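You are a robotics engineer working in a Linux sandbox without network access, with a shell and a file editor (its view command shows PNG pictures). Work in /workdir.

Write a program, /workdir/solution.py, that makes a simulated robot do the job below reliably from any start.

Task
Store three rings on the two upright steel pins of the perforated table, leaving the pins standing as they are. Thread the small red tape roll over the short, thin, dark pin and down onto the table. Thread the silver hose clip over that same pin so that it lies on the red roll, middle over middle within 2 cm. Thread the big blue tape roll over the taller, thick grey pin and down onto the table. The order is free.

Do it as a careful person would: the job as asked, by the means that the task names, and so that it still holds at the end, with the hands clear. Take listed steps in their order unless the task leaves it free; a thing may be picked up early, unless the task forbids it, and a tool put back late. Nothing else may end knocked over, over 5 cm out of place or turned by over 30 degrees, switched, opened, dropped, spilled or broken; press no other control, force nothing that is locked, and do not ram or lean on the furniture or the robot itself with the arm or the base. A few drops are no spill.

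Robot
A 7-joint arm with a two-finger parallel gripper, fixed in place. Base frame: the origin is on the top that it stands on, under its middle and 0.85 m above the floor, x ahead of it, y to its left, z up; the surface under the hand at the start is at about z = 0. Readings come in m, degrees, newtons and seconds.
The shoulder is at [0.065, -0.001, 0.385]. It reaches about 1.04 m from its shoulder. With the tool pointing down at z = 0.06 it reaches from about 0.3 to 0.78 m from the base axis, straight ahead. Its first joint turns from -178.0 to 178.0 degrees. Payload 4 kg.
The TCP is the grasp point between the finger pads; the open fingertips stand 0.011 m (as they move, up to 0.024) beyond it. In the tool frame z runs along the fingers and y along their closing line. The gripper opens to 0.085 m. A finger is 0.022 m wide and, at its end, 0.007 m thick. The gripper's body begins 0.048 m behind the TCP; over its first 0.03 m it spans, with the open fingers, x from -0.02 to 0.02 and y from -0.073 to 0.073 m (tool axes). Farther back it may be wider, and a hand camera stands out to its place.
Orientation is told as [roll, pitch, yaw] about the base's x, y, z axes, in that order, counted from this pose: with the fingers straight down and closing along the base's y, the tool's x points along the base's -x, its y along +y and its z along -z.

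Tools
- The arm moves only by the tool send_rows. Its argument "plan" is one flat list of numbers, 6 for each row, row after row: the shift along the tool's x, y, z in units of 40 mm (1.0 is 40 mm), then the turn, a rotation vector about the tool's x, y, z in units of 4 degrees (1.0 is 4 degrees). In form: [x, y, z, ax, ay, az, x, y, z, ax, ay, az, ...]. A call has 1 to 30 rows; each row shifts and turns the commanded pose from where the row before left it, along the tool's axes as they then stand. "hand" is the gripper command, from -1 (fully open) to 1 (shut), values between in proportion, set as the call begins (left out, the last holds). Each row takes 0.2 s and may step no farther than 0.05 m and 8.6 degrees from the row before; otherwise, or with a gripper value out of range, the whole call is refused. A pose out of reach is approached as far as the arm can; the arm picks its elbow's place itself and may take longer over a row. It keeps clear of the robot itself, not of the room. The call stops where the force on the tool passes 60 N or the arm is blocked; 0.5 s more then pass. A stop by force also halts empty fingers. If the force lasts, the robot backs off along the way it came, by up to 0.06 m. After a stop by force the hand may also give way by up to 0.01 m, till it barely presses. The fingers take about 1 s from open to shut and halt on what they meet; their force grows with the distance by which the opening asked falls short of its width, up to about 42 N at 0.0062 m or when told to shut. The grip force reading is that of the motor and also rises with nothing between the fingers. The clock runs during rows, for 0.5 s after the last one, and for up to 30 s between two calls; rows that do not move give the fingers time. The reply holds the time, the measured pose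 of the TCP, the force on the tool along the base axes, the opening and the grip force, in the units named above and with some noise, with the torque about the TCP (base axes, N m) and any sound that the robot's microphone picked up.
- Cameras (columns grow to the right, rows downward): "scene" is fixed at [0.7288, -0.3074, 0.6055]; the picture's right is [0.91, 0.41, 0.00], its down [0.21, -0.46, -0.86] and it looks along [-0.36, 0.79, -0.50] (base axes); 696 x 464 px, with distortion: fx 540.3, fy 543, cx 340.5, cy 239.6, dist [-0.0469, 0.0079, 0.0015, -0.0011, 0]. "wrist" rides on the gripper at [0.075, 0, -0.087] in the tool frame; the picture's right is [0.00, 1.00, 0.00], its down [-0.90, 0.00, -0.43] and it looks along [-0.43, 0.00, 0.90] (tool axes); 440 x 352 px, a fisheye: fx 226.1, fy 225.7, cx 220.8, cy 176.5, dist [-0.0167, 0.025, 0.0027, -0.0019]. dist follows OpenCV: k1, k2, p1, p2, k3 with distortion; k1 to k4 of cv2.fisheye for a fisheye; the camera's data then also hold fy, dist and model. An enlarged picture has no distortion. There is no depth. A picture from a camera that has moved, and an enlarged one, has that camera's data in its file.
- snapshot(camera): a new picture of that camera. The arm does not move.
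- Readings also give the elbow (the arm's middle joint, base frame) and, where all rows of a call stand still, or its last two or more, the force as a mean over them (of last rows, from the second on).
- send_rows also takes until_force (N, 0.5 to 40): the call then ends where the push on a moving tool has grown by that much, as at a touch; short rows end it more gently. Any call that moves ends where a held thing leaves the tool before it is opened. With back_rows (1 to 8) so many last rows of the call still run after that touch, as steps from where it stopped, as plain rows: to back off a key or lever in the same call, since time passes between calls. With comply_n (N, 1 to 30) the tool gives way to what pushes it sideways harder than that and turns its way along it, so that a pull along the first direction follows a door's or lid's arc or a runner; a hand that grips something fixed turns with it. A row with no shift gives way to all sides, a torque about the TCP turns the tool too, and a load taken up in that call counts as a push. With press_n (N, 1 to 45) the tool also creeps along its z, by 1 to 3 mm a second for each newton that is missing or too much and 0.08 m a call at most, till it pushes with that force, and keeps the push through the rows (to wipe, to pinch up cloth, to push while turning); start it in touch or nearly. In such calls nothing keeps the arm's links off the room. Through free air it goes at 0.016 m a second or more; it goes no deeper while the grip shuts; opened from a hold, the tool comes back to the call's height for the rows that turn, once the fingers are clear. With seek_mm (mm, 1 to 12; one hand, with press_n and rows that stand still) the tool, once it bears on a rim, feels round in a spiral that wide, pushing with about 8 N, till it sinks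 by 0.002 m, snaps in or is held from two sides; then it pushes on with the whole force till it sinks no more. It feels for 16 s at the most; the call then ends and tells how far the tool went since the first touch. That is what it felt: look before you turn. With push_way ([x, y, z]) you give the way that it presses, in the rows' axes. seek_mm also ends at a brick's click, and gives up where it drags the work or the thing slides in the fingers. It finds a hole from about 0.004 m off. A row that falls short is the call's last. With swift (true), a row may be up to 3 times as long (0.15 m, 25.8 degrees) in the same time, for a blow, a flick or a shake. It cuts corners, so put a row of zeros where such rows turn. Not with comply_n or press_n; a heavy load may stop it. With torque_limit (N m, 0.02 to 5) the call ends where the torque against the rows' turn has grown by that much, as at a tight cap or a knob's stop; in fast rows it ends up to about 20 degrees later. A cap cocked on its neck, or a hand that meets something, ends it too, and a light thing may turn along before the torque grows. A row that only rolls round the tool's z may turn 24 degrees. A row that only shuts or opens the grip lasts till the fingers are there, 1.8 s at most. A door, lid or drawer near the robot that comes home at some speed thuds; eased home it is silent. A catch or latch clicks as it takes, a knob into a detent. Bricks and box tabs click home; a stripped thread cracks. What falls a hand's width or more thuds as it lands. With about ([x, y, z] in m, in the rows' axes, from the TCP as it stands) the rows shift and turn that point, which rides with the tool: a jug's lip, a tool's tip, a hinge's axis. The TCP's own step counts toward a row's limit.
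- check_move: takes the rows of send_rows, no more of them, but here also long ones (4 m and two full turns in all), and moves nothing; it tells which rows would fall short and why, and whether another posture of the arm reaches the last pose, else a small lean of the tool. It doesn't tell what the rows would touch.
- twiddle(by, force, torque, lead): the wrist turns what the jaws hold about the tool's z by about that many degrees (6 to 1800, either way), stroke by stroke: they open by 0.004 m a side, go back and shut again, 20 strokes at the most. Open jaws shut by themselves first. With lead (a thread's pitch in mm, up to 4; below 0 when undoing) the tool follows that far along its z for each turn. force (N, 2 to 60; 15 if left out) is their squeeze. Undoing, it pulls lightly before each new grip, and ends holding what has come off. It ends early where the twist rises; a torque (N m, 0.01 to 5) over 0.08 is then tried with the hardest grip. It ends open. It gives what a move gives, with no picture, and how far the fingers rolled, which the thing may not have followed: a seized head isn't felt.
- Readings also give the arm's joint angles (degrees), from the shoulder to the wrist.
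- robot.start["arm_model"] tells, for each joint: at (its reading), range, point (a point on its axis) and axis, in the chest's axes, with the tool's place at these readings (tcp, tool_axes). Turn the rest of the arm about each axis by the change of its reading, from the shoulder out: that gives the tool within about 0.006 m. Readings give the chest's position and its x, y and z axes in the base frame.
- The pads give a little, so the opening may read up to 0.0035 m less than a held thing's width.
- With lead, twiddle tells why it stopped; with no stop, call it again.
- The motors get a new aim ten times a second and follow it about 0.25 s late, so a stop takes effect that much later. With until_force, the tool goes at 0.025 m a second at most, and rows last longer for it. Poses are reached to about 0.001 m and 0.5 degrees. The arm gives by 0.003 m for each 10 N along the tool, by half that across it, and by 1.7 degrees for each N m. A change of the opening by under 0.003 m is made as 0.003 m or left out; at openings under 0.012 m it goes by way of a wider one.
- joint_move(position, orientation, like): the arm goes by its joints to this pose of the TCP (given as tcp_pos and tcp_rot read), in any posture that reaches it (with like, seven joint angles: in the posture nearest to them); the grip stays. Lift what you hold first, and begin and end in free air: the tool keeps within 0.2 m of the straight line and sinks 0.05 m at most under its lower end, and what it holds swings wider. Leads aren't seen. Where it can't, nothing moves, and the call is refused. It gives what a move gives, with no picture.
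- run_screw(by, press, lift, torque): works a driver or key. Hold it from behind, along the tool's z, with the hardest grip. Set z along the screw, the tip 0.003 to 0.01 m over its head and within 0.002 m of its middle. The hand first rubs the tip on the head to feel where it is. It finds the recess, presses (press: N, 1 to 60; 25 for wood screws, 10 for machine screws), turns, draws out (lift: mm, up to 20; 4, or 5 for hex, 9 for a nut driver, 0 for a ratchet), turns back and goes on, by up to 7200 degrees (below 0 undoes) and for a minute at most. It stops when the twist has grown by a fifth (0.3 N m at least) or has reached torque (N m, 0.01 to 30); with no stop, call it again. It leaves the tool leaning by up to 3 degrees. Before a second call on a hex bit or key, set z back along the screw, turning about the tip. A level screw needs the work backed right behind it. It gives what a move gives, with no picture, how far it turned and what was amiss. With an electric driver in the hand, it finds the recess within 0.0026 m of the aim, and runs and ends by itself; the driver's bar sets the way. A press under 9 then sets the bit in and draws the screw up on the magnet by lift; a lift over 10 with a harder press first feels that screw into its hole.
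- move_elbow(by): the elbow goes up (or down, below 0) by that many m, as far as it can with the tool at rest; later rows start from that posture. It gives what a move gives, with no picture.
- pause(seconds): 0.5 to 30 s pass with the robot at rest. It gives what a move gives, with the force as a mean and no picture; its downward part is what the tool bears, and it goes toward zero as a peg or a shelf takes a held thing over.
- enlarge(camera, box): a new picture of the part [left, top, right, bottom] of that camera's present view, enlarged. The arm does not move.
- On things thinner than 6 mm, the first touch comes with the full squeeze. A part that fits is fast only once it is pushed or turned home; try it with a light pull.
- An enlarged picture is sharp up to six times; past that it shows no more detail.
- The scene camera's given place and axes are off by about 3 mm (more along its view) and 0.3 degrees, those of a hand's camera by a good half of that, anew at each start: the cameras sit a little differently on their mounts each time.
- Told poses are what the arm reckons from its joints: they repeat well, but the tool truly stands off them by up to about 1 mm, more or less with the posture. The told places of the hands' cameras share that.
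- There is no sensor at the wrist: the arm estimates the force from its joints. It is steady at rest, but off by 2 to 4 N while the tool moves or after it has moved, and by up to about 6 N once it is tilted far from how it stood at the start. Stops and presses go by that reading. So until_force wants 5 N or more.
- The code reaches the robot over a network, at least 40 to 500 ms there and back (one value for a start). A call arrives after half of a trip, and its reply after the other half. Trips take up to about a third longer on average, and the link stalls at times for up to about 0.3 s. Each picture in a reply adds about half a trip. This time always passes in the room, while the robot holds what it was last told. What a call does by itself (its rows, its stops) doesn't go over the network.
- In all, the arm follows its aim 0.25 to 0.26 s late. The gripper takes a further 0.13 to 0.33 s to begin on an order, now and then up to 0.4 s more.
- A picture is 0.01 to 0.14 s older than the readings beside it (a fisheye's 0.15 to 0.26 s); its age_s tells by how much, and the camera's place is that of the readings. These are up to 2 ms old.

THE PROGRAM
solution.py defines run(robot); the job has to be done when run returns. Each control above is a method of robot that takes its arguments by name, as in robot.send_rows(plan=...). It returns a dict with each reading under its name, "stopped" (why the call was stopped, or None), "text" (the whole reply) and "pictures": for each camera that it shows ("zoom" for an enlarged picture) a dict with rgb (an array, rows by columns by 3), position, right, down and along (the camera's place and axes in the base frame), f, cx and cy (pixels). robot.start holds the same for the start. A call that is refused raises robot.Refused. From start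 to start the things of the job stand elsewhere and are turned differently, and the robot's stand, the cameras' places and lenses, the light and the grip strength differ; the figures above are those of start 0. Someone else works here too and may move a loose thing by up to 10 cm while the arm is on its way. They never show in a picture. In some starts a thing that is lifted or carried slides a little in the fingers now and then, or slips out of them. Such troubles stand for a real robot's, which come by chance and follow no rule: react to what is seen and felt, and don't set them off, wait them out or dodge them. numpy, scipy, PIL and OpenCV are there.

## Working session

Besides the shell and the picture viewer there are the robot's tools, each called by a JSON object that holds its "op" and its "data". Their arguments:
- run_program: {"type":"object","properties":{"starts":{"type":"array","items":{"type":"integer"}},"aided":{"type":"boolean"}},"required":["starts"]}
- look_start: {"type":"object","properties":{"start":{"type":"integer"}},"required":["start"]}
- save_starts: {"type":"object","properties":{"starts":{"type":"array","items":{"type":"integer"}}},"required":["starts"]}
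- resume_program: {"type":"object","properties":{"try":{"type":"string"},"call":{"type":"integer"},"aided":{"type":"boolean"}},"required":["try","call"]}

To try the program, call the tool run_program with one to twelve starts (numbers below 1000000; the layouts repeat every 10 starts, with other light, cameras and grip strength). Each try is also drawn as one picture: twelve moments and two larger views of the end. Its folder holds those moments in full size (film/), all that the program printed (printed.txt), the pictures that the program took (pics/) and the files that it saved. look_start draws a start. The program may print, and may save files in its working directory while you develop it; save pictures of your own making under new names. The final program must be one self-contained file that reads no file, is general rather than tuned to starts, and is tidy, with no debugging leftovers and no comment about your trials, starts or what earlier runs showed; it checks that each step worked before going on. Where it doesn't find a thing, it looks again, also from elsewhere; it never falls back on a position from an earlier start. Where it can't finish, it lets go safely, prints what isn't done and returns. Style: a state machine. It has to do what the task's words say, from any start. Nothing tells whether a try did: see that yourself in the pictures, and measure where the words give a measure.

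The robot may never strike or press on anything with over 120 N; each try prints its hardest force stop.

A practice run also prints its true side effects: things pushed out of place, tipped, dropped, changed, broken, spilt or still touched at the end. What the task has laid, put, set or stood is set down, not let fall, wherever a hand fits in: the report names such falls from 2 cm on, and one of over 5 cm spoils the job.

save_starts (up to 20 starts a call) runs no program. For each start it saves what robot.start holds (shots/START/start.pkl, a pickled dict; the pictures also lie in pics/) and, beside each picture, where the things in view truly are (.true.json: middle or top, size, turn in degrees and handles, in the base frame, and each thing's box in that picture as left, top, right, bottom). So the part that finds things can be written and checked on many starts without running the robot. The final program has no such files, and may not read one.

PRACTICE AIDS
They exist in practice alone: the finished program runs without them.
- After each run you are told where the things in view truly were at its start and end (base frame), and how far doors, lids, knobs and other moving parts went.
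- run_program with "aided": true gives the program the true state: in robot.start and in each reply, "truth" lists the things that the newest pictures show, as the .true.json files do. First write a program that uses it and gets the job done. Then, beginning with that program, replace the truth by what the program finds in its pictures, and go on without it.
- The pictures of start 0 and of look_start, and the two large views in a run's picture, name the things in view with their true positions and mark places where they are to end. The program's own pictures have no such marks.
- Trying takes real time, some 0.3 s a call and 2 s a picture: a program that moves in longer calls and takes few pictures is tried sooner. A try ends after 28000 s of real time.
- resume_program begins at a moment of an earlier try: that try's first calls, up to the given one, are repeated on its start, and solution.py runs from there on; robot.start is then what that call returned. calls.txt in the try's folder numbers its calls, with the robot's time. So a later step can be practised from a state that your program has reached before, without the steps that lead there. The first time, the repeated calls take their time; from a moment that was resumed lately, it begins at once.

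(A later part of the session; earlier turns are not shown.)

```bash
cd /workdir && cat src/f_job.py
```

```text
# ---------------------------------------------------------------------- the state machine

class State(Enum):
    SURVEY = auto()      # sweep the camera over the table and map it
    FIND_PINS = auto()   # measure both pins, and with them the camera's mount
    CHOOSE = auto()      # take up the next ring that is not stored
    LOCATE = auto()      # look closely where the ring should be
    SEARCH = auto()      # look for it further afield
    PICK = auto()        # grip and lift it
    CARRY = auto()       # bring it over its pin
    THREAD = auto()      # lower it until the pin is through
    SEAT = auto()        # lower it until it bears
    RELEASE = auto()     # let go and withdraw
    PUT_DOWN = auto()    # lay it on a free spot instead
    RECOVER = auto()     # get clear after a slip or a stopped move
    REVIEW = auto()      # inspect all that is stored
    FINISH = auto()      # leave the hand empty and clear, and report
    DONE = auto()


SWEEPS = ((8, 22, 36, 50, 64), (71, 57, 43, 29, 15, 1), (-13, -27, -41), (78, 92))
MAP_LOW, MAP_HIGH = np.array([-0.1, -0.6]), np.array([1.0, 1.0])
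SURE = 0.6            # least outline score of a sighting that is believed
MAX_PICKS = 12        # for each ring
MAX_SETBACKS = 3      # for each ring: times that it is not found or cannot be gripped
MAX_MISHAPS = 30      # slips and stopped moves in all
CARRY_HEIGHT = 0.035  # of a ring's foot over the table
HOVER_GAP = 0.012     # of a ring's foot over its pin
GRIP_RANGE = {RED: (0.056, 0.066), CLIP: (0.037, 0.055), BLUE: (0.013, 0.028)}


class Job:
    def __init__(self, robot):
        self.robot = robot
        self.arm = Arm(robot)
        self.room = Room(robot.start["arm_model"], robot.start["chest position"])
        self.surveys = self.mishaps = 0
        self.wide_views, self.search_views = [], []
        self.pins_measured = False
        self.stored = set()
        self.picks = dict.fromkeys(PIN_OF, 0)
        self.setbacks = dict.fromkeys(PIN_OF, 0)
        self.ring = None         # the ring in work
        self.parking = False     # whether it is only being moved out of the way
        self.hold = None         # how it sits in the fingers
        self.origin = None       # the pose at which it was gripped
        self.heading = 0.0       # of the tool at the pin
        self.alignments = 0      # over the pin with this grip

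    def run(self):
        state = State.SURVEY
        while state is not State.DONE:
            try:
                state = getattr(self, state.name.lower())()
            except (Stuck, self.robot.Refused):
                self.mishaps += 1
                state = State.RECOVER if self.mishaps < MAX_MISHAPS else State.FINISH

    # ---- moving

    def station(self, bearing, radius=0.46, z=0.35, lean=22):
        """A pose high over the table, at a bearing from the shoulder."""
        return Pose(at_height(self.room.shoulder, z) + radius * direction(bearing), attitude(bearing, lean))

    def go_aloft(self, bearing):
        """Rise over everything and take up a plain, elbow-up posture."""
        pose = self.arm.pose
        if pose.position[2] < 0.25:
            self.travel(self.station(self.room.bearing(pose.position)))
        self.arm.move(self.arm.pose.raised_to(0.42))
        self.arm.set_posture(self.station(bearing, 0.33, 0.45, 0), [bearing, 0, 0, 100, 0, 80, 0])

    def travel(self, goal):
        """Go to a pose around or over all that is known to stand in the way."""
        route = plan_route(self.room, self.arm.pose, goal, hand_spheres(self.arm.gap), self.hold)
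        try:
            if route is None:
                raise Stuck("there is no clear way")
            for pose in route:
                self.arm.move(pose, 0.12 if self.hold else 0.2)
        except Stuck:
            if not self.has_slipped():
                self.room.failed_poses.append(goal)
            raise
        self.arm.raise_elbow(self.room.wrist_and_elbow(goal)[1][2])
        self.check_grip()

    def feel(self, goal, step=0.004, force=7):
        """Creep to a pose with the ring in the hand; tells whether nothing was met."""
        arrived = self.arm.feel(goal, step, force)
        self.check_grip()
        return arrived

    def withdraw(self):
        """Lift the empty hand straight up, out of the things around it."""
        pose = self.arm.pose
        pins = [pin.height for pin in PINS if pin in self.room.things
                and level_distance(pose.position, self.room.things[pin].top) < 0.1]
        self.arm.feel(pose.raised_to(max(pins, default=BLUE.height) + 0.045), 0.005, 12)

    def has_slipped(self):
        if self.hold is None:
            return False
        least, most = GRIP_RANGE[self.ring]
        return "left the tool" in (self.arm.reading["stopped"] or "") or not least < self.arm.gap < most

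    def check_grip(self):
        if self.has_slipped():
            raise Stuck("the ring is not in the fingers")

    def let_go(self):
        """Open just enough to free the ring, note where it should lie, and withdraw."""
        ring, top = self.ring, self.hold.sighting(self.arm.pose).top
        on_pin = level_distance(top, self.room.things[PIN_OF[ring]].top) < ring.bore
        self.room.things[ring] = Sighting(at_height(top, ring.height + on_pin * SEAT_HEIGHT[ring]), UP)
        gap, self.hold = self.hold.gap + RELEASE_SLACK[ring], None
        self.arm.open(gap)
        self.withdraw()

    # ---- looking

    def viewpoint(self, target, twist, styles, distance):
        """A clear pose from which the camera sees the target a little from the side, or None.

        `styles` lists (lean of the tool, slant of the line of sight) to choose from.
        """
        options = []
        hand = hand_spheres(FULL_GAP)
        for (lean, slant), change, farther in product(styles, (0, 25, -25, 50, -50), (0, 0.05, 0.12, 0.2)):
            heading = self.room.bearing(target) + np.clip(twist + change, -90, 90)
            camera = target - (distance + farther) * attitude(heading, slant)[:, 2]
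            axes = attitude(heading, lean)
            pose = Pose(camera - axes @ self.arm.camera_place, axes)
            if self.room.robot_clearance(pose, hand) > 0.015:
                options.append((self.room.cost(pose, hand, floor=0.05) + abs(change) / 15 + 30 * farther, pose))
        return cheapest(options)

    def face(self, target, twist=0, styles=((0, -20), (20, 20), (30, 20), (40, 20), (45, 40)), distance=0.21):
        """Bring the camera to bear on a point; tells whether that is possible."""
        pose = self.viewpoint(target, twist, styles, distance)
        if pose is not None:
            if self.arm.is_twisted:
                self.go_aloft(self.room.bearing(target))
            self.travel(pose)
            if self.arm.gap < FULL_GAP - 0.004:
                self.arm.open(FULL_GAP)
        return pose is not None

    def taken(self, shape):
        """Spots where other things would mislead the search for a colourless shape."""
        return [(seen.top, 0.6 * other.radius if shape is CLIP else other.radius)
                for other, seen in self.room.things.items() if other is not shape and not shape.tint]

    def measure(self, shape, guess, slack=0.02):
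        """Look for a shape near a guess from where the arm is; returns (view, sighting)."""
        view = self.arm.look_at(guess.top, shape.radius + slack + 0.008)
        on_red = shape is CLIP and guess.top[2] > CLIP.height + 0.01
        taken = [(point, 0.0 if on_red else radius) for point, radius in self.taken(shape)]
        return view, recognise(shape, view, guess, slack, taken)

    def inspect(self, ring, guess, twists=(0,)):
        """Look closely at a place, from one side after another; tells whether the ring is there."""
        for twist in twists:
            if self.face(guess.top, twist):
                _, seen = self.measure(ring, guess)
                if seen.score >= SURE:
                    self.room.things[ring] = seen
                    return True
        return False

    def measure_pin(self, pin):
        """Looks at a pin from three sides, as (pin, view, sighting); empty if it is not found."""
        for guess in candidates(pin, self.search_views, MAP_LOW, MAP_HIGH, self.taken(pin), 4):
            self.room.things[pin] = guess
            looks = []
            for twist, style in ((0, (20, 20)), (60, (0, -20)), (-60, (0, -20))):
                if self.face(guess.top, twist, (style,)):
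                    view, seen = self.measure(pin, guess)
                    if seen.score < SURE or (looks and level_distance(seen.top, looks[0][2].top) > 0.009):
                        break
                    looks.append((pin, view, seen))
            if len(looks) >= 2:
                return looks
        self.room.things.pop(pin, None)
        return []

    def measure_hold(self):
        """See how the ring sits in the fingers; tells whether it could be made out."""
        pose = self.arm.pose
        guess = self.hold.sighting(pose)
        view = self.arm.look_at(guess.top, self.ring.radius + 0.016)
        seen = fit(self.ring, view, guess, 0.004, 0.004, 7)
        if seen.score < 0.7:
            loose = fit(self.ring, view, guess, 0.008, 0.008, 20, samples=10000)
            seen = loose if loose.score > seen.score + 0.08 else seen
        if seen.score < 0.5 or np.linalg.norm(seen.top - guess.top) > 0.008:
            self.arm.refresh()
            self.check_grip()
        if seen.score < 0.5:
            return False
        self.hold = replace(self.hold, top=pose.to_tool(seen.top), axis=seen.axis @ pose.axes)
        return True

    def is_seated(self, ring):
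        """Whether the ring was last seen lying level around its pin, on what should bear it."""
        seen, pin = self.room.things[ring], PIN_OF[ring]
        around_pin = level_distance(seen.top, self.room.things[pin].top) < ring.bore - pin.radius + 0.004
        down = abs(seen.top[2] - SEAT_HEIGHT[ring] - ring.height) < 0.005 and seen.tilt < 8
        on_red = ring is not CLIP or (
            RED in self.stored and level_distance(seen.top, self.room.things[RED].top) < 0.02)
        return around_pin and down and on_red

    def scan(self, bearings):
        """Take pictures of the table from a row of stations."""
        self.search_views = []
        if self.arm.is_twisted:
            self.go_aloft(bearings[0])
        if self.arm.gap < FULL_GAP - 0.004:
            self.travel(self.station(bearings[0]))
            self.arm.open(FULL_GAP)
        for bearing in bearings:
            self.travel(self.station(bearing))
            self.wide_views.append(self.arm.look())
            middle = at_height(self.room.shoulder, 0) + 0.66 * direction(bearing)
            self.search_views.append(self.arm.look_at(middle, 0.25))

    def note_loose_rings(self):
        """Note where the latest pictures show the rings that are not stored."""
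        for ring in (RED, BLUE, CLIP):
            if ring not in self.stored:
                for guess in candidates(ring, self.search_views, MAP_LOW, MAP_HIGH, self.taken(ring), 1):
                    self.room.things[ring] = guess

    # ---- the states

    def survey(self):
        if self.surveys == len(SWEEPS):
            return State.FINISH
        bearings = SWEEPS[self.surveys]
        self.surveys += 1
        self.arm.open(FULL_GAP)
        way_back = np.linspace(max(bearings) + 6, min(bearings) - 4, 7)
        self.go_aloft(way_back[0])
        for bearing in way_back:
            self.arm.move(self.station(bearing, 0.33, 0.45, 0))
            self.wide_views.append(self.arm.look())
        earlier = self.search_views
        self.scan(bearings)
        self.search_views += earlier
        self.room.things.clear()
        for shape in (RED, BLUE, *PINS, CLIP):
            for guess in candidates(shape, self.search_views, MAP_LOW, MAP_HIGH, self.taken(shape), 1):
                self.room.things[shape] = guess
        self.room.berths = [self.room.things[ring].top for ring in (RED, BLUE) if ring in self.room.things]
        self.room.set_clutter(height_map(self.wide_views, MAP_LOW, MAP_HIGH, Room.CELL), MAP_LOW)
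        return State.FIND_PINS

    def find_pins(self):
        looks = [self.measure_pin(pin) for pin in PINS]
        if not all(looks):
            return State.SURVEY
        offset, places, misfit = mount_error(sum(looks, []))
        if misfit > 0.003:
            return State.SURVEY
        self.arm.mount_error = offset
        self.room.things.update({pin: Sighting(top, UP) for pin, top in places.items()})
        self.pins_measured = True
        return State.CHOOSE

    def choose(self):
        rings = [ring for ring in PIN_OF if ring not in self.stored
                 and self.picks[ring] < MAX_PICKS and self.setbacks[ring] < MAX_SETBACKS
                 and (ring is not CLIP or RED in self.stored)]
        if not rings:
            return State.REVIEW
        self.ring, self.parking = min(rings, key=self.setbacks.get), False
        return State.LOCATE

    def locate(self):
        guess = self.room.things.get(self.ring)
        if guess is None or not self.inspect(self.ring, guess):
            return State.SEARCH
        return self.after_sighting()

    def after_sighting(self):
        if self.is_seated(self.ring):
            self.stored.add(self.ring)
            return State.CHOOSE
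        seen = self.room.things[self.ring]
        if seen.top[2] < self.ring.height + 0.002 and all(
                level_distance(seen.top, berth) > 0.04 for berth in self.room.berths):
            self.room.berths.append(seen.top)
        return State.PICK

    def search(self):
        ring = self.ring
        last = self.room.things.get(ring)
        if last is not None and self.face(at_height(last.top, 0), 0, ((20, 0), (30, 15), (45, 35)), 0.36):
            view = self.arm.look_at(at_height(last.top, 0), 0.17)
            guesses = candidates(ring, [view], last.top - 0.25, last.top + 0.25, self.taken(ring), 2)
            if any(self.inspect(ring, guess) for guess in guesses) or self.inspect(ring, last, (50, -50)):
                return self.after_sighting()
        for bearings in SWEEPS:
            self.scan(bearings)
            guesses = candidates(ring, self.search_views, MAP_LOW, MAP_HIGH, self.taken(ring), 3)
            if any(self.inspect(ring, guess, (0, 40)) for guess in guesses):
                return self.after_sighting()
        self.setbacks[ring] += 1
        return State.CHOOSE

    def pick(self):
        ring, arm, room = self.ring, self.arm, self.room
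        plan = None if self.parking else plan_grip(room, ring, threaded=True)
        if plan is None and not self.parking:
            self.parking = True
            pin_top = room.things[PIN_OF[ring]].top
            for other in PIN_OF:
                if (other is not ring and other not in self.stored and other in room.things
                        and level_distance(room.things[other].top, pin_top) < ring.radius + other.radius + 0.04):
                    self.ring = other
                    return State.LOCATE
        plan = plan or plan_grip(room, ring, threaded=False)
        if plan is None or self.picks[ring] == MAX_PICKS:
            self.setbacks[ring] += 1
            return State.CHOOSE
        self.picks[ring] += 1
        hold, pose = plan
        arm.open(APPROACH_GAP[ring])
        self.travel(pose.shifted(UP * 0.045))
        expected = room.things[ring]
        _, seen = self.measure(ring, expected, 0.01)
        if seen.score < SURE - 0.1 or level_distance(seen.top, expected.top) > 0.006:
            return State.LOCATE
        pose = pose.shifted(at_height(seen.top - expected.top, 0))
        arm.move(pose.shifted(UP * 0.03), 0.1)
        if not arm.feel(pose, 0.005, 8) and arm.pose.position[2] > pose.position[2] + 0.003:
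            room.failed_poses.append(pose)
            self.withdraw()
            return State.LOCATE
        arm.shut()
        self.hold = replace(hold, gap=max(hold.gap, arm.gap))
        self.origin, self.alignments = pose, 0
        if self.has_slipped():
            room.failed_poses.append(pose)
            return State.RECOVER
        self.feel(arm.pose.shifted(UP * CARRY_HEIGHT), 0.005, 12)
        if not self.measure_hold():
            room.failed_poses.append(pose)
            self.feel(pose, 0.004, 6)
            return State.RELEASE
        return State.PUT_DOWN if self.parking else State.CARRY

    def over_pin(self, foot):
        return self.hold.pose_on_pin(self.room.things[PIN_OF[self.ring]].top, foot, self.heading)

    def carry(self):
        cost, self.heading = plan_threading(self.room, self.hold)
        self.alignments += 1
        if not np.isfinite(cost) or self.alignments > 5:
            return State.PUT_DOWN
        hover = PIN_OF[self.ring].height + HOVER_GAP
        self.travel(self.over_pin(hover))
        if not self.measure_hold():
            return State.PUT_DOWN
        distance, angle = self.arm.pose.difference(self.over_pin(hover))
        return State.THREAD if distance < 0.005 and angle < 6 else State.CARRY

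    def thread(self):
        pin = PIN_OF[self.ring]
        self.feel(self.over_pin(pin.height + 0.006))
        if self.feel(self.over_pin(pin.height - 0.010), 0.003):
            return State.SEAT
        self.feel(self.over_pin(pin.height + HOVER_GAP), 0.004, 12)
        self.measure_hold()
        return State.CARRY

    def seat(self):
        ring, rest = self.ring, SEAT_HEIGHT[self.ring]
        if self.feel(self.over_pin(rest + 0.005)):
            self.feel(self.over_pin(rest - 0.012), 0.0015, 6)
        if self.foot_height() > rest + 0.004:
            self.measure_hold()
        if self.foot_height() < rest + 0.007:
            return State.RELEASE
        self.room.failed_poses.append(self.over_pin(rest))
        self.arm.refresh()
        self.check_grip()
        hover = self.over_pin(PIN_OF[ring].height + HOVER_GAP)
        self.feel(self.arm.pose.raised_to(hover.position[2]), 0.004, 10)
        self.alignments += 1
        return State.CARRY

    def foot_height(self):
        return self.hold.sighting(self.arm.pose).top[2] - self.ring.height

    def release(self):
        self.let_go()
        return State.LOCATE

    def set_down(self, pose):
        self.travel(pose.shifted(UP * CARRY_HEIGHT))
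        self.feel(pose.shifted(-UP * 0.015), 0.003, 6)
        self.let_go()

    def put_down(self):
        self.set_down(plan_put_down(self.room, self.hold, self.arm.pose.position) or self.origin)
        if not self.parking:
            self.scan(SWEEPS[0])
            self.note_loose_rings()
        return State.CHOOSE

    def recover(self):
        if self.has_slipped():
            self.let_go()
            return State.LOCATE
        if self.hold:
            self.arm.refresh()
            self.check_grip()
            self.feel(self.arm.pose.shifted(UP * 0.015), 0.004, 12)
            return State.PUT_DOWN if self.parking else State.CARRY
        self.withdraw()
        self.go_aloft(self.room.bearing(self.arm.pose.position))
        return State.CHOOSE if self.pins_measured else State.SURVEY

    def review(self):
        for ring in PIN_OF:
            if ring in self.stored and not (
                    self.inspect(ring, self.room.things[ring], (0, 50, -50)) and self.is_seated(ring)):
                self.stored.discard(ring)
                self.setbacks[ring] += 1
                return State.CHOOSE
        return State.FINISH

    def finish(self):
        with suppress(Stuck, self.robot.Refused):
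            if self.hold and not self.has_slipped():
                self.set_down(self.origin)
        with suppress(Stuck, self.robot.Refused):
            if self.hold:
                self.arm.feel(self.arm.pose.shifted(-UP * self.arm.pose.position[2]), 0.003, 6)
                self.let_go()
            self.arm.feel(self.arm.pose.raised_to(0.16), 0.005, 15)
        missing = [ring for ring in PIN_OF if ring not in self.stored]
        for ring in missing:
            print(f"Not done: the {ring.name} is not stored on the {PIN_OF[ring].name}.")
        if not missing:
            print("All three rings are stored on their pins.")
        return State.DONE


def run(robot):
    Job(robot).run()
```

```bash
cd /workdir && cat src/c_map.py src/d_plan.py
```

```text
def mount_error(looks):
    """Solve for the wrist camera's offset on its mount from sightings of the pins.

    `looks` lists (pin, view, sighting). Returns the offset along the tool's axes, the
    pins' places and the largest disagreement that remains.
    """
    rows = [np.eye(3, 3 + 2 * len(PINS)) * 0.2]
    values = [np.zeros(3)]
    for pin, view, sighting in looks:
        ray = sighting.top - view.position
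        onto_level = np.eye(2, 3) - np.outer(ray[:2] / ray[2], UP)
        place = np.eye(2, 2 * len(PINS), 2 * PINS.index(pin))
        rows.append(np.hstack([-onto_level @ view.tool_axes, place]))
        values.append(sighting.top[:2])
    rows, values = np.vstack(rows), np.concatenate(values)
    solution = np.linalg.lstsq(rows, values, rcond=None)[0]
    places = {pin: at_height(xy, pin.height) for pin, xy in zip(PINS, solution[3:].reshape(-1, 2))}
    return solution[:3], places, np.abs(rows @ solution - values)[3:].max()


def height_map(views, low, high, cell):
    """Heights of what stands on the table, by plane-sweep stereo; zero where nothing shows.

    Each fisheye view is redrawn as if it looked straight down and is matched against its
    nearest neighbours level by level. A height counts where two views find it.
    """
    span, pitch, levels = 1.3, 0.008, np.arange(0, 0.32, 0.004)
    rays = level_grid((-span, -span), (span, span), pitch, -1.0)
    brightest = np.max([view.rgb.max(2) for view in views], 0)
    past_fingers = cv2.erode(np.float32(brightest > 0.45 * np.median(brightest)), np.ones((9, 9)))

    def texture(view):
        grey = np.float32(view.rgb).mean(2)
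        grey = cv2.GaussianBlur(np.sqrt(grey / np.median(grey)), (0, 0), 0.7)
        pixels = view.project(view.position + rays)
        grey, seen = (cv2.remap(image, pixels, None, cv2.INTER_LINEAR) for image in (grey, past_fingers))
        detail = grey - cv2.GaussianBlur(grey, (0, 0), 2)
        contrast = np.sqrt(cv2.GaussianBlur(detail ** 2, (0, 0), 2.5) + 0.02 ** 2)
        return detail * cv2.erode(seen, np.ones((5, 5))) / contrast

    def match(view, other, z):
        scale = (view.position[2] - z) / (other.position[2] - z)
        shift = ((view.position - other.position) / (other.position[2] - z) + span * (1 - scale)) / pitch
        warped = cv2.warpAffine(textures[other], np.array([[scale, 0, shift[1]], [0, scale, shift[0]]]),
                                rays.shape[:2], flags=cv2.INTER_LINEAR | cv2.WARP_INVERSE_MAP)
        return cv2.blur(textures[view] * warped, (9, 9))

    textures = {view: texture(view) for view in views}
    maps = np.zeros((len(views), *level_grid(low, high, cell, 0).shape[:2]))
    for view, heights in zip(views, maps):
        nearest = sorted(views, key=lambda other: np.linalg.norm(other.position - view.position))[1:5]
        scores = []
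        for z in levels:
            a, b, c, d = (match(view, other, z) for other in nearest)
            scores.append(np.max([a + b, c + d, np.maximum(a, b) + np.maximum(c, d)], 0) / 2)
        best, z = np.max(scores, 0), levels[np.argmax(scores, 0)]
        sure = best > np.maximum(0.45, np.max(scores[:3], 0) + 0.2)
        points = view.position + rays[sure] * (view.position[2] - z[sure, None])
        cells = np.rint((points[:, :2] - low) / cell).astype(int)
        inside = ((cells >= 0) & (cells < heights.shape)).all(1)
        np.maximum.at(heights, tuple(cells[inside].T), points[inside, 2])
    return ndimage.rank_filter(np.sort(maps, 0)[-2], -4, size=3)

# ------------------------------------------------------------------- the hand and the room

FULL_GAP = 0.085
PAD_WIDTH = 0.022
RELEASE_SLACK = {RED: 0.010, CLIP: 0.010, BLUE: 0.005}   # how much the fingers open to let go


def fingertip(gap):
    """How far the fingertips stand beyond the TCP; they swing forward as they shut."""
    return np.sqrt(0.0575 ** 2 - (gap / 2 - 0.0055) ** 2) - 0.033


def hand_spheres(gap):
    """The hand as spheres (x, y, z, radius) in the tool frame."""
    tip, pad = fingertip(gap), gap / 2
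    finger = np.array([
        (0.011, pad, tip), (0.011, pad + 0.008, tip), (0.011, pad + 0.015, tip - 0.008),
        (0.0135, pad + 0.016, tip - 0.030), (0.0135, pad + 0.033, tip - 0.044),
        (0.0135, pad + 0.034, tip - 0.055), (0.008, pad + 0.036, tip - 0.057),
        (0.008, 0.066 + 0.08 * gap, -0.066 - 0.15 * gap), (0.02, 0.04, -0.09)])
    edge = np.vstack([np.linspace(a, b, 4, endpoint=False) for a, b in zip(finger, finger[1:])])
    skin = np.vstack([edge * (x, y, 1) for x in (-1, 0, 1) for y in (-1, 1)])
    body = [(0, 0, z, 0.042) for z in np.arange(-0.10, -0.2, -0.02)]
    back_box = [(-0.048, y, z, 0.016) for y in (-0.01, 0.01) for z in (-0.08, -0.10, -0.12)]
    camera = [(0.08, 0, -0.10, 0.027)] + [(0.06, y, -0.14, 0.03) for y in (-0.025, 0.025)]
    return np.vstack([np.c_[skin, np.zeros(len(skin))], body, back_box, camera])


@dataclass(frozen=True)
class Hold:
    """How a ring sits in the fingers: its top middle and axis in the tool frame."""
    ring: Shape
    top: np.ndarray
    axis: np.ndarray
    gap: float

    @classmethod
    def planned(cls, ring, lean, side, width, tip_height):
        """A grip `width` wide with the fingertips `tip_height` over the ring's foot.

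        With `side` zero the fingers span the ring, else they pinch its wall on that side.
        """
        axes = attitude(0, lean)
        depth = ring.height - tip_height
        low_corner = axes @ (-PAD_WIDTH / 2, 0, fingertip(width))
        ahead = -0.002 if side else np.interp(lean, (0, 10, 25, 45), (0.011, 0.008, 0.0045, 0.002))
        top = low_corner + (ahead, side * (ring.radius - width / 2), depth)
        return cls(ring, top @ axes, UP @ axes, width)

    @cached_property
    def level_axes(self):
        axes = attitude(0, 0)
        return swing(axes @ self.axis, UP) @ axes

    @cached_property
    def spheres(self):
        """The ring's wall as spheres in the tool frame."""
        first, second = ring_frames(self.axis)
        around = direction(np.arange(0, 360, 10.0))[:, :2] @ np.array([first, second])
        size = min(0.009, self.ring.height / 2)
        reach = HOUSING_REACH if self.ring is CLIP else self.ring.radius
        centres = self.top - (self.ring.height - size) * self.axis + (reach - size) * around
        return np.c_[centres, np.full(len(centres), size)]

    @cached_property
    def pin_room(self):
        """The widest margin that the pin can have in the bore, and its offset from the middle there.

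        The offset is for heading zero. It keeps a finger that reaches into the bore off the pin.
        """
        ring, pin = self.ring, PIN_OF[self.ring]
        hand = np.vstack([hand_spheres(self.gap), hand_spheres(self.gap + RELEASE_SLACK[ring])])
        centres = self.pose(UP * (SEAT_HEIGHT[ring] + ring.height), 0).to_base(hand[:, :3])
        low = centres[:, 2] - hand[:, 3] < pin.height + 0.002
        offsets = level_grid((-0.018, -0.018), (0.0185, 0.0185), 0.001, 0).reshape(-1, 3)
        to_hand = (level_distance(offsets[:, None], centres[low]) - hand[low, 3]).min(1, initial=1)
        margins = np.minimum(to_hand, ring.bore - np.linalg.norm(offsets, axis=1)) - pin.radius
        return margins.max(), offsets[margins.argmax()]

    def pose_on_pin(self, pin_top, foot, heading):
        """The tool pose that holds the ring level around a pin's axis, with its foot at a height."""
        middle = pin_top - turn("z", heading) @ self.pin_room[1]
        return self.pose(at_height(middle, foot + self.ring.height), heading)

    def pose(self, top, heading, axis=UP):
        """The tool pose that puts the ring's top middle at `top`, along `axis`."""
        axes = turn("z", heading) @ self.level_axes
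        if axis is not UP:
            axes = swing(UP, axis) @ axes
        return Pose(top - axes @ self.top, axes)

    def sighting(self, pose):
        return Sighting(pose.to_base(self.top), pose.axes @ self.axis)


class Room:
    """What is known to stand on the table, and how near the robot comes to it."""
    CELL = 0.005

    def __init__(self, arm_model, chest):
        joints = np.array(arm_model["point"]) + chest
        self.shoulder = at_height(joints[0], joints[1, 2])
        self.upper_arm = np.linalg.norm(joints[3] - joints[1])
        self.forearm = np.linalg.norm(joints[5] - joints[3])
        self.hand_length = np.linalg.norm(np.add(arm_model["tcp"], chest) - joints[5])
        self.things = {}
        self.berths = []         # where rings have lain on the bare table
        self.failed_poses = []   # to be avoided from now on
        self.corner = self.distances = None

    def bearing(self, point):
        return azimuth_of(point - self.shoulder)

    def set_clutter(self, heights, low):
        """Keep the distance from all in a height map that is not a thing of the job."""
        grid = level_grid(low, low + self.CELL * (np.array(heights.shape) - 0.5), self.CELL, 0)
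        for shape, sighting in self.things.items():
            own = (level_distance(grid, sighting.top) < shape.radius + 0.025) & (heights < shape.height + 0.025)
            heights = heights * ~own
        free = heights[..., None] <= np.arange(0, 0.42, self.CELL)
        self.corner = at_height(low, 0)
        self.distances = np.float32(ndimage.distance_transform_edt(free)) * self.CELL

    def cylinders(self, ignore):
        """(middle of the top, radius, bore) of each known obstacle."""
        for shape, seen in self.things.items():
            if shape not in ignore:
                yield seen.top + UP * shape.radius * np.sin(np.radians(seen.tilt)), shape.radius, shape.bore
                if shape is CLIP and seen.housing is not None:
                    yield seen.top + 0.019 * seen.housing, 0.014, 0

    def clearance(self, centres, radii=0.0, ignore=()):
        """The least distance from some spheres to any obstacle."""
        least = 0.1
        if self.distances is not None:
            cells = ((centres - self.corner) / self.CELL).T
            distances = ndimage.map_coordinates(self.distances, cells, order=1, mode="nearest")
            least = min(least, (np.where(distances > 0, distances, -1e-3) - radii).min())
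        for top, radius, bore in self.cylinders(ignore):
            off_axis = level_distance(centres, top)
            beside = np.maximum(off_axis - radius, bore - off_axis if bore else -1)
            above = centres[:, 2] - top[2]
            outside = np.hypot(np.maximum(beside, 0), np.maximum(above, 0))
            least = min(least, (np.where(outside > 0, outside, np.maximum(beside, above)) - radii).min())
        return least

    def wrist_and_elbow(self, pose):
        """The arm's outer joints with the elbow up, and how much reach it has to spare."""
        wrist = pose.position - self.hand_length * pose.axes[:, 2]
        span = np.linalg.norm(wrist - self.shoulder)
        out = (wrist - self.shoulder) / span
        along = (span ** 2 + self.upper_arm ** 2 - self.forearm ** 2) / (2 * span)
        rise = np.sqrt(max(self.upper_arm ** 2 - along ** 2, 0))
        elbow = self.shoulder + along * out + rise * unit(UP - out * out[2])
        return wrist, elbow, min(self.upper_arm + self.forearm - span, span - 0.28)

    def robot_clearance(self, pose, spheres, ignore=()):
        """Clearance of the hand (given as spheres) and, with a margin, of the arm behind it."""
        wrist, elbow, _ = self.wrist_and_elbow(pose)
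        links = np.vstack([np.linspace(pose.to_base(UP * -0.2), wrist, 5), np.linspace(wrist, elbow, 6)])
        radii = np.r_[spheres[:, 3], np.linspace(0.055, 0.075, 5), np.linspace(0.075, 0.11, 6)]
        return self.clearance(np.vstack([pose.to_base(spheres[:, :3]), links]), radii, ignore)

    def cost(self, pose, spheres, ignore=(), floor=0.0):
        """How awkward a pose is; infinite if it is out of reach or collides."""
        wrist, elbow, spare = self.wrist_and_elbow(pose)
        lowest = (pose.to_base(spheres[:, :3])[:, 2] - spheres[:, 3]).min()
        if spare < 0.008 or lowest < floor:
            return np.inf
        clearance = self.robot_clearance(pose, spheres, ignore)
        if clearance <= 0:
            return np.inf
        wrist_bend = np.degrees(np.arccos(np.clip(unit(wrist - elbow) @ pose.axes[:, 2], -1, 1)))
        twist = wrap(pose.heading - self.bearing(pose.position))
        failures = sum(np.exp(-np.sum((pose.axes - failed.axes) ** 2) / 0.4) for failed in self.failed_poses
                       if np.linalg.norm(pose.position - failed.position) < 0.025)
        return (8 * np.exp(-clearance / 0.006) + 8 * np.exp(-spare / 0.012)
                + 2 * np.exp(-(wrist_bend / 18) ** 2) + (twist / 110) ** 2 + 5 * failures)


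# ------------------------------------------------------------------------------- planning

TWISTS = np.arange(-90, 91, 10)
LEANS = {RED: range(0, 46, 5), CLIP: range(0, 46, 5), BLUE: (40, 45, 50)}
IDEAL_LEAN = {RED: 10, CLIP: 10, BLUE: 45}
TIP_HEIGHT = {RED: 0.003, CLIP: 0.0015, BLUE: 0.007}
GRIP_WIDTH = {RED: 0.062, CLIP: 0.042, BLUE: 0.021}
APPROACH_GAP = {RED: 0.080, CLIP: 0.064, BLUE: 0.043}


def cheapest(options):
    """The choice with the least finite cost among (cost, choice) pairs, or None."""
    cost, choice = min(options, key=lambda option: option[0], default=(np.inf, None))
    return choice if np.isfinite(cost) else None


def plan_threading(room, hold):
    """The best heading for setting the held ring down on its pin, as (cost, heading)."""
    ring, pin = hold.ring, PIN_OF[hold.ring]
    pin_top = room.things[pin].top
    hand = np.vstack([hand_spheres(hold.gap), hand_spheres(hold.gap + RELEASE_SLACK[ring])])
    below = (RED,) if ring is CLIP else ()
    margin = hold.pin_room[0]
    tightness = 10 * np.exp(-margin / 0.003) if margin > 0.001 else np.inf
    options = []
    for heading in room.bearing(pin_top) + TWISTS:
        pose = hold.pose_on_pin(pin_top, SEAT_HEIGHT[ring], heading)
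        cost = tightness + room.cost(pose, hand, (ring, pin, *below), SEAT_HEIGHT[ring] - 0.005)
        wall = room.clearance(pose.to_base(hold.spheres[:, :3]), hold.spheres[:, 3], (ring, pin, *below))
        options.append((cost + 4 * np.exp(-wall / 0.006) if wall > -0.001 else np.inf, heading))
    return min(options)


def housing_grip(sighting, heading):
    """Cost and width of a grip across the clip, given where its screw housing lies."""
    off_line = abs(wrap(2 * (azimuth_of(sighting.housing) - heading - 90))) / 2
    cost = np.interp(off_line, [0, 12, 25, 50, 65, 90], [2.5, 2.5, 5, 5, 0.3, 0])
    return cost, off_line < 55


def plan_grip(room, ring, threaded=True):
    """The best way to take a ring, as (hold, tool pose), or None if there is none."""
    seen = room.things[ring]
    axis = seen.axis if seen.tilt > 6 else UP
    best_cost, best = np.inf, None
    for lean, side, extra in product(LEANS[ring], (-1, 1) if ring is BLUE else (0,), (0, 0.003)):
        hold = Hold.planned(ring, lean, side, GRIP_WIDTH[ring], TIP_HEIGHT[ring] + extra)
        base_cost = ((lean - IDEAL_LEAN[ring]) / 25) ** 2 + 1000 * extra
        if threaded and base_cost < best_cost:
            base_cost += plan_threading(room, hold)[0]
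        if base_cost >= best_cost:
            continue
        hand = np.vstack([hand_spheres(hold.gap), hand_spheres(APPROACH_GAP[ring])])
        for heading in room.bearing(seen.top) + TWISTS:
            cost, top = base_cost, seen.top
            if ring is CLIP:
                awkward, on_housing = housing_grip(seen, heading)
                across = direction(heading + 90)
                cost += awkward
                top = top + on_housing * 0.0035 * np.sign(across @ seen.housing) * across
            pose = hold.pose(top, heading, axis)
            cost += room.cost(pose, hand, (ring,), 0.0005)
            if cost < best_cost:
                best_cost, best = cost, (hold, pose)
    return best


def plan_put_down(room, hold, near):
    """The tool pose that lays the held ring on a free spot, or None.

    The spots lie between the places where rings have been seen on the bare table.
    """
    hand = hand_spheres(hold.gap + RELEASE_SLACK[hold.ring])
    options = []
    for a, b in combinations_with_replacement(room.berths[:6], 2):
        for spot in np.linspace(a, b, int(level_distance(a, b) / 0.03) + 1):
            top = at_height(spot, hold.ring.height)
            space = min(level_distance(top, seen.top) - shape.radius - hold.ring.radius - 0.045 * (shape in PINS)
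                        for shape, seen in room.things.items() if shape is not hold.ring)
            for twist in (-40, 0, 40) if space > 0.02 else ():
                pose = hold.pose(top, room.bearing(top) + twist)
                cost = room.cost(pose, hand, (hold.ring,), -0.008) + 5 * np.exp(-space / 0.03)
                options.append((cost + 5 * level_distance(top, near), pose))
    return cheapest(options)


def plan_route(room, start, goal, hand, hold):
    """Waypoints of the lowest clear way between two poses, or None.

    A held ring goes around other things rather than over them, where that is possible.
    """
    ignore, loads = (), [hand]
    if hold:
        shadow = hold.spheres - [*(0.03 * hold.axis), 0]
        ignore, loads = (hold.ring,), [np.vstack([hand, hold.spheres, shadow]), np.vstack([hand, hold.spheres])]
    across = direction(azimuth_of(goal.position - start.position) + 90)
    for z, spheres, aside in product(np.arange(0, 0.46, 0.02), loads, (0, 0.05, -0.05, 0.10, -0.10)):
        first, last = start.raised_to(z), goal.raised_to(z)
        bend = [first.towards(last, [0.5])[0].shifted(aside * across)] if aside else []
        corners = [first, *bend, last]
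        poses = (pose for a, b in zip(corners, corners[1:]) for pose in a.towards(b, np.linspace(0, 1, 14)))
        if all(room.wrist_and_elbow(pose)[2] > 0.004 and room.robot_clearance(pose, spheres, ignore) > 0.008
               for pose in poses):
            return [*corners, goal]
    return None
```

```bash
cd /workdir && cat src/e_arm.py src/z_dev.py dev/st.py dev/lg.sh dev/ov.py; ls runs/009_start20 runs/009_start20/* | head -60
```

```text
# -------------------------------------------------------------------------------- the arm

class Stuck(Exception):
    """The arm did not get where it was sent, or lost what it held."""


class Arm:
    """Straight moves, the gripper and the wrist camera."""
    ROW_TIME = 0.2
    MAX_ROWS = 30

    def __init__(self, robot):
        self.robot = robot
        self.reading = robot.start
        self.mount_error = np.zeros(3)
        self._first_picture = robot.start["pictures"]["wrist"]
        view = View(self._first_picture, self.pose.axes)
        self.camera_place = self.pose.to_tool(view.position)
        self.camera_axes = self.pose.axes.T @ view.axes

    @property
    def pose(self):
        axes = turn("xyz", self.reading["tcp_rot"]) @ np.diag([-1.0, 1.0, -1.0])
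        return Pose(np.array(self.reading["tcp_pos"]), axes)

    @property
    def gap(self):
        return self.reading["finger_gap"]

    @property
    def is_twisted(self):
        """Whether the upper arm or the forearm has rolled far from the plain posture."""
        joints = self.reading["joint angles"]
        return abs(joints[2]) > 65 or abs(joints[4]) > 85

    def _follow(self, poses, **options):
        """Send the poses as rows; tells whether the last one was reached without a stop."""
        for first in range(0, len(poses), self.MAX_ROWS):
            part = poses[first:first + self.MAX_ROWS]
            plan = []
            for a, b in zip([self.pose, *part], part):
                plan += [*a.to_tool(b.position) / 0.04,
                         *Rotation.from_matrix(a.axes.T @ b.axes).as_rotvec(degrees=True) / 4]
            self.reading = self.robot.send_rows(plan=[float(v) for v in plan], **options)
            distance, angle = self.pose.difference(part[-1])
            if self.reading["stopped"] or distance > 0.008 or angle > 2.5:
                return False
        return True

    def move(self, goal, speed=0.2):
        """Glide to a pose through free air."""
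        start = self.pose
        marks = start.towards(goal, np.linspace(0, 1, 7))
        distance, angle = np.sum([a.difference(b) for a, b in zip(marks, marks[1:])], 0)
        if distance < 0.002 and angle < 1:
            return
        s = np.linspace(0, 1, int(1.5 * max(distance / (speed * self.ROW_TIME), angle / 6)) + 3)[1:]
        if not self._follow(start.towards(goal, s * s * (3 - 2 * s)) + [goal]):
            raise Stuck(self.reading["stopped"] or "a pose is out of reach")

    def feel(self, goal, step=0.004, force=7):
        """Creep to a pose in steps; tells whether it got there without meeting `force`."""
        distance, angle = self.pose.difference(goal)
        rows = int(max(distance / step, angle / 2)) + 1
        return self._follow(self.pose.towards(goal, np.linspace(0, 1, rows + 1)[1:]), until_force=force)

    def set_posture(self, goal, joints):
        """Go to a pose by the joints, in the posture nearest to the given one."""
        angles = Rotation.from_matrix(goal.axes @ np.diag([-1.0, 1.0, -1.0])).as_euler("xyz", degrees=True)
        self.reading = self.robot.joint_move(position=goal.position.tolist(), orientation=angles.tolist(),
                                             like=[float(v) for v in joints])

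    def raise_elbow(self, z):
        sag = z - self.reading["elbow"][2]
        if sag > 0.04:
            self.reading = self.robot.move_elbow(by=float(sag))

    def refresh(self):
        self.reading = self.robot.pause(seconds=0.5)

    def open(self, gap):
        self.reading = self.robot.send_rows(plan=[0.0] * 6, hand=float(np.clip(1 - 2 * gap / FULL_GAP, -1, 1)))

    def shut(self):
        self.open(0.0)

    def look(self):
        picture = self.robot.snapshot(camera="wrist")["pictures"]["wrist"]
        return View(picture, self.pose.axes, self.mount_error)

    def look_at(self, point, radius):
        """An enlarged picture of a ball around a point."""
        pose = self.pose
        right, down, along = (pose.axes @ self.camera_axes).T
        whole = View({**self._first_picture, "position": pose.to_base(self.camera_place),
                      "right": right, "down": down, "along": along}, pose.axes, self.mount_error)
        pixels = whole.project(point + radius * np.array([right, -right, down, -down]))
        middle = np.clip((pixels.min(0) + pixels.max(0)) / 2, 30, whole.size - 30)
        half = np.maximum(np.ptp(pixels, axis=0) / 2, 30)
        box = [*np.maximum(middle - half, 0), *np.minimum(middle + half, whole.size)]
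        picture = self.robot.enlarge(camera="wrist", box=[int(v) for v in box])["pictures"]["zoom"]
        return View(picture, pose.axes, self.mount_error)


# ======== development logging (not part of the final program)
import pickle as _pk, time as _tm, traceback as _tb
_L = []; _D = []; _T = {}
def _f(v):
    if isinstance(v, Sighting): return f"[{_f(v.top)} tilt{v.tilt:.0f} s{v.score:.2f}" + (f" h{azimuth_of(v.housing):.0f}]" if v.housing is not None else "]")
    if isinstance(v, Pose): return f"<{_f(v.position)} h{v.heading:.0f} l{np.degrees(np.arccos(min(1,-v.axes[2,2]))):.0f}>"
    if isinstance(v, Hold): return f"Hold({_f(v.top)} ax{np.round(v.axis,2).tolist()} gap{v.gap*1000:.1f})"
    if isinstance(v, Shape): return v.name
    if isinstance(v, View): return "view"
    if isinstance(v, np.ndarray): return "(" + ",".join(f"{x*1000:.1f}" for x in v.ravel()[:6]) + ")"
    if isinstance(v, (tuple, list)): return "(" + " ".join(_f(x) for x in v[:6]) + ")"
    if isinstance(v, dict): return "{" + " ".join(_f(k) + ":" + _f(x) for k, x in v.items()) + "}"
    if isinstance(v, (float, np.floating)): return f"{v:.4g}"
    return str(v)[:40]
def _log(s):
    _L.append(s); open("log.txt", "a").write(s + "\n")
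_NAMES = {RED: "insulating tape", BLUE: "masking tape", CLIP: "hose clip", SHORT_PIN: "short stop pin", TALL_PIN: "long stop pin"}
def _truth(shape):
    t = _T.get(_NAMES[shape])
    if not t: return ""
    c = np.array(t["centre"], float); c[2] += t["size"][2] / 2
    if shape is CLIP: c -= 0.0037 * direction(t["yaw"] - 90.0)
    return f" TRUE {_f(c)} tilt{t['tilt']} yaw{t['yaw']}"
class _Spy:
    def __init__(s, r): s._r = r; s.start = r.start; s.Refused = r.Refused; s.n = 0
    def __getattr__(s, name):
        def call(**kw):
            r = getattr(s._r, name)(**kw); s.n += 1
            _T.update({t["name"]: t for t in r.get("truth", [])})
            if "tcp_pos" in r:
                o = {k: (round(v, 2) if isinstance(v, float) else v) for k, v in kw.items() if k in ("hand", "until_force")}
                _log(f"    #{s.n} t{r['t']} {name[:4]} n{len(kw.get('plan', []))//6} {o or ''} {_f(np.array(r['tcp_pos']))} {r['tcp_rot']} F{r['contact_force']} gap{r['finger_gap']*1000:.1f}/{r['gripper_force']} q{[round(q) for q in r['joint angles']]} e{r['elbow'][2]:.2f} {(r['stopped'] or '')[:48]} {r.get('sound', '')}")
            else: _log(f"    #{s.n} {name} {kw.get('box', '')}")
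            return r
        return call
def _wrap(name, keep=False):
    fn = globals()[name]
    def w(*a, **k):
        t = _tm.process_time(); r = fn(*a, **k)
        sh = a[0] if isinstance(a[0], Shape) else None
        _log(f"  {name} {sh.name if sh else ''} -> {_f(r)}{_truth(sh) if sh and name == 'fit' else ''} {_tm.process_time()-t:.1f}s")
        if keep: _D.append((name, [dict(vars(x)) if isinstance(x, (View, Sighting)) else x.name if isinstance(x, Shape) else x for x in a], dict(vars(r)), dict(_T), _L[-1], _S[0]))
        return r
    globals()[name] = w
_S = [""]
_wrap("fit", True)
for _n in ("candidates", "mount_error", "plan_grip", "plan_put_down"): _wrap(_n)
def _state(name):
    fn = getattr(Job, name)
    def w(s):
        _S[0] = name
        _log(f"== {name.upper()} {s.ring.name if s.ring else ''} t{s.arm.reading['t']} {_f(s.hold) if s.hold else ''}")
        try: return fn(s)
        except Exception as e:
            _log(f"!! {type(e).__name__} {e}"[:200]); raise
    setattr(Job, name, w)
for _s in State:
    if hasattr(Job, _s.name.lower()): _state(_s.name.lower())
_pr = plan_route
def plan_route(*a):
    t = _tm.process_time(); r = _pr(*a)
    if r is None or len(r) > 3 or _tm.process_time() - t > 0.5: _log(f"  route {_f(r)} {_tm.process_time()-t:.1f}s")
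    return r
def run(robot):
    job = Job(_Spy(robot))
    try: job.run()
    finally:
        _pk.dump(dict(fits=_D, wide=[vars(v) for v in job.wide_views[:12]], search=[vars(v) for v in job.search_views], truth=_T), open("dev.pkl", "wb"))
import sys,re
# compact trace: state sequence, exceptions, touches, worst errors
for run in sys.argv[1:]:
    L=open(f'/workdir/runs/{run}/log.txt').read().split('\n')
    out=[]; ring=''; emin=9; last=None; st=''
    for l in L:
        m=re.match(r'== (\w+) (\w*)',l)
        if m:
            st=m[1]; r={'hose':'clip'}.get(m[2],m[2])
            if r!=ring and st not in('SURVEY','FIND_PINS'): out.append('|'+r+':'); ring=r
            if st not in('CHOOSE',): out.append(st[:3].lower() if st not in('REVIEW','RELEASE','RECOVER','SEARCH','FINISH','PUT_DOWN') else {'REVIEW':'review','RELEASE':'rel','RECOVER':'RECOVER','SEARCH':'SEARCH','FINISH':'end','PUT_DOWN':'PUTDOWN'}[st])
        elif l.startswith('!!'): out.append('!'+('slip' if 'left' in l or 'not in the f' in l else l[3:50]))
        elif 'stopped' in l and 'force' in l:
            z=re.search(r'\((-?[\d.]+),(-?[\d.]+),(-?[\d.]+)\)',l); out.append(f'^{float(z[3]):.0f}')
        e=re.search(r' e(\d\.\d\d)',l)
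        if e: emin=min(emin,float(e[1]))
        if ' join ' in l and st!='SURVEY': out.append('J')
        if ' move ' in l: out.append('E')
    print(run,' '.join(out),f'emin{emin}')
#!/bin/bash
# brief log: states, fits, stops
grep -E "^==|^!!|fit |plan_|mount|stopped|route|move n" runs/$1/log.txt | sed -e 's/ q\[[^]]*\]//' -e 's/ tape roll//' -e 's/hose //' | cut -c1-${2:-150}
import sys,pickle; sys.path.insert(0,'dev')
from mont import mont
exec(open('dev/sol.py').read())
SH={s.name:s for s in (RED,BLUE,CLIP,SHORT_PIN,TALL_PIN)}
NAMES = {RED: "insulating tape", BLUE: "masking tape", CLIP: "hose clip", SHORT_PIN: "short stop pin", TALL_PIN: "long stop pin"}
def mkview(d):
    v=View.__new__(View); v.__dict__.update(d); return v
def fits(run):
    out=[]; last=None
    for name,a,r,T,line,state in pickle.load(open(f'runs/{run}/dev.pkl','rb'))['fits']:
        sh=SH[a[0]]; t=T.get(NAMES[sh]); c=None
        if t:
            c=np.array(t['centre'],float); c[2]+=t['size'][2]/2
            if sh is CLIP: c-=0.0037*direction(t['yaw']-90.0)
        out.append(dict(shape=sh,view=mkview(a[1]),guess=Sighting(**a[2]),seen=Sighting(**r),true=c,T=t,state=state,first=a[1]['rgb'] is not last))
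        last=a[1]['rgb']
    return out
def draw(im,v,sh,s,col):
    f,g=ring_frames(s.axis); o=direction(np.arange(0,360,10.))[:,:2]@np.array([f,g])
    for d in (0,sh.height):
        for p in v.project(s.top-d*s.axis+sh.radius*o): cv2.circle(im,(int(p[0]*8),int(p[1]*8)),8,col,-1,cv2.LINE_AA,3)
def pic(f,gain=1.4):
    im=np.uint8(np.clip(f['view'].rgb[...,::-1]*gain,0,255)).copy()
    draw(im,f['view'],f['shape'],f['seen'],(0,255,255))
    if f['true'] is not None: draw(im,f['view'],f['shape'],Sighting(f['true'],UP),(0,255,0))
    cv2.putText(im,f"{f['state']} {f['seen'].score:.2f}",(5,20),0,.6,(255,255,255),1)
    return im
if __name__=='__main__':
    F=[f for r in sys.argv[2:] for f in fits(r) if sys.argv[1] in f['shape'].name and f['first']]
    cv2.imwrite('/tmp/m.png',mont([pic(f) for f in F[:12]],4 if len(F)>9 else 3,400))
runs/009_start20/calls.txt
runs/009_start20/dev.pkl
runs/009_start20/film.png
runs/009_start20/log.txt
runs/009_start20/printed.txt
runs/009_start20/solution.py

runs/009_start20:
calls.txt
dev.pkl
film
film.png
log.txt
pics
printed.txt
solution.py

runs/009_start20/film:
00_0s.png
01_15s.png
02_57s.png
03_73s.png
04_86s.png
05_105s.png
06_119s.png
07_143s.png
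08_166s.png
09_188s.png
10_223s.png
11_245s.png

runs/009_start20/pics:
000_scene.json
000_scene.png
000_wrist.json
000_wrist.png
005_wrist.json
005_wrist.png
007_wrist.json
007_wrist.png
009_wrist.json
009_wrist.png
012_wrist.json
012_wrist.png
014_wrist.json
014_wrist.png
016_wrist.json
016_wrist.png
019_wrist.json
019_wrist.png
021_wrist.json
021_wrist.png
022_zoom.json
022_zoom.png
024_wrist.json
024_wrist.png
025_zoom.json
025_zoom.png
028_wrist.json
028_wrist.png
```

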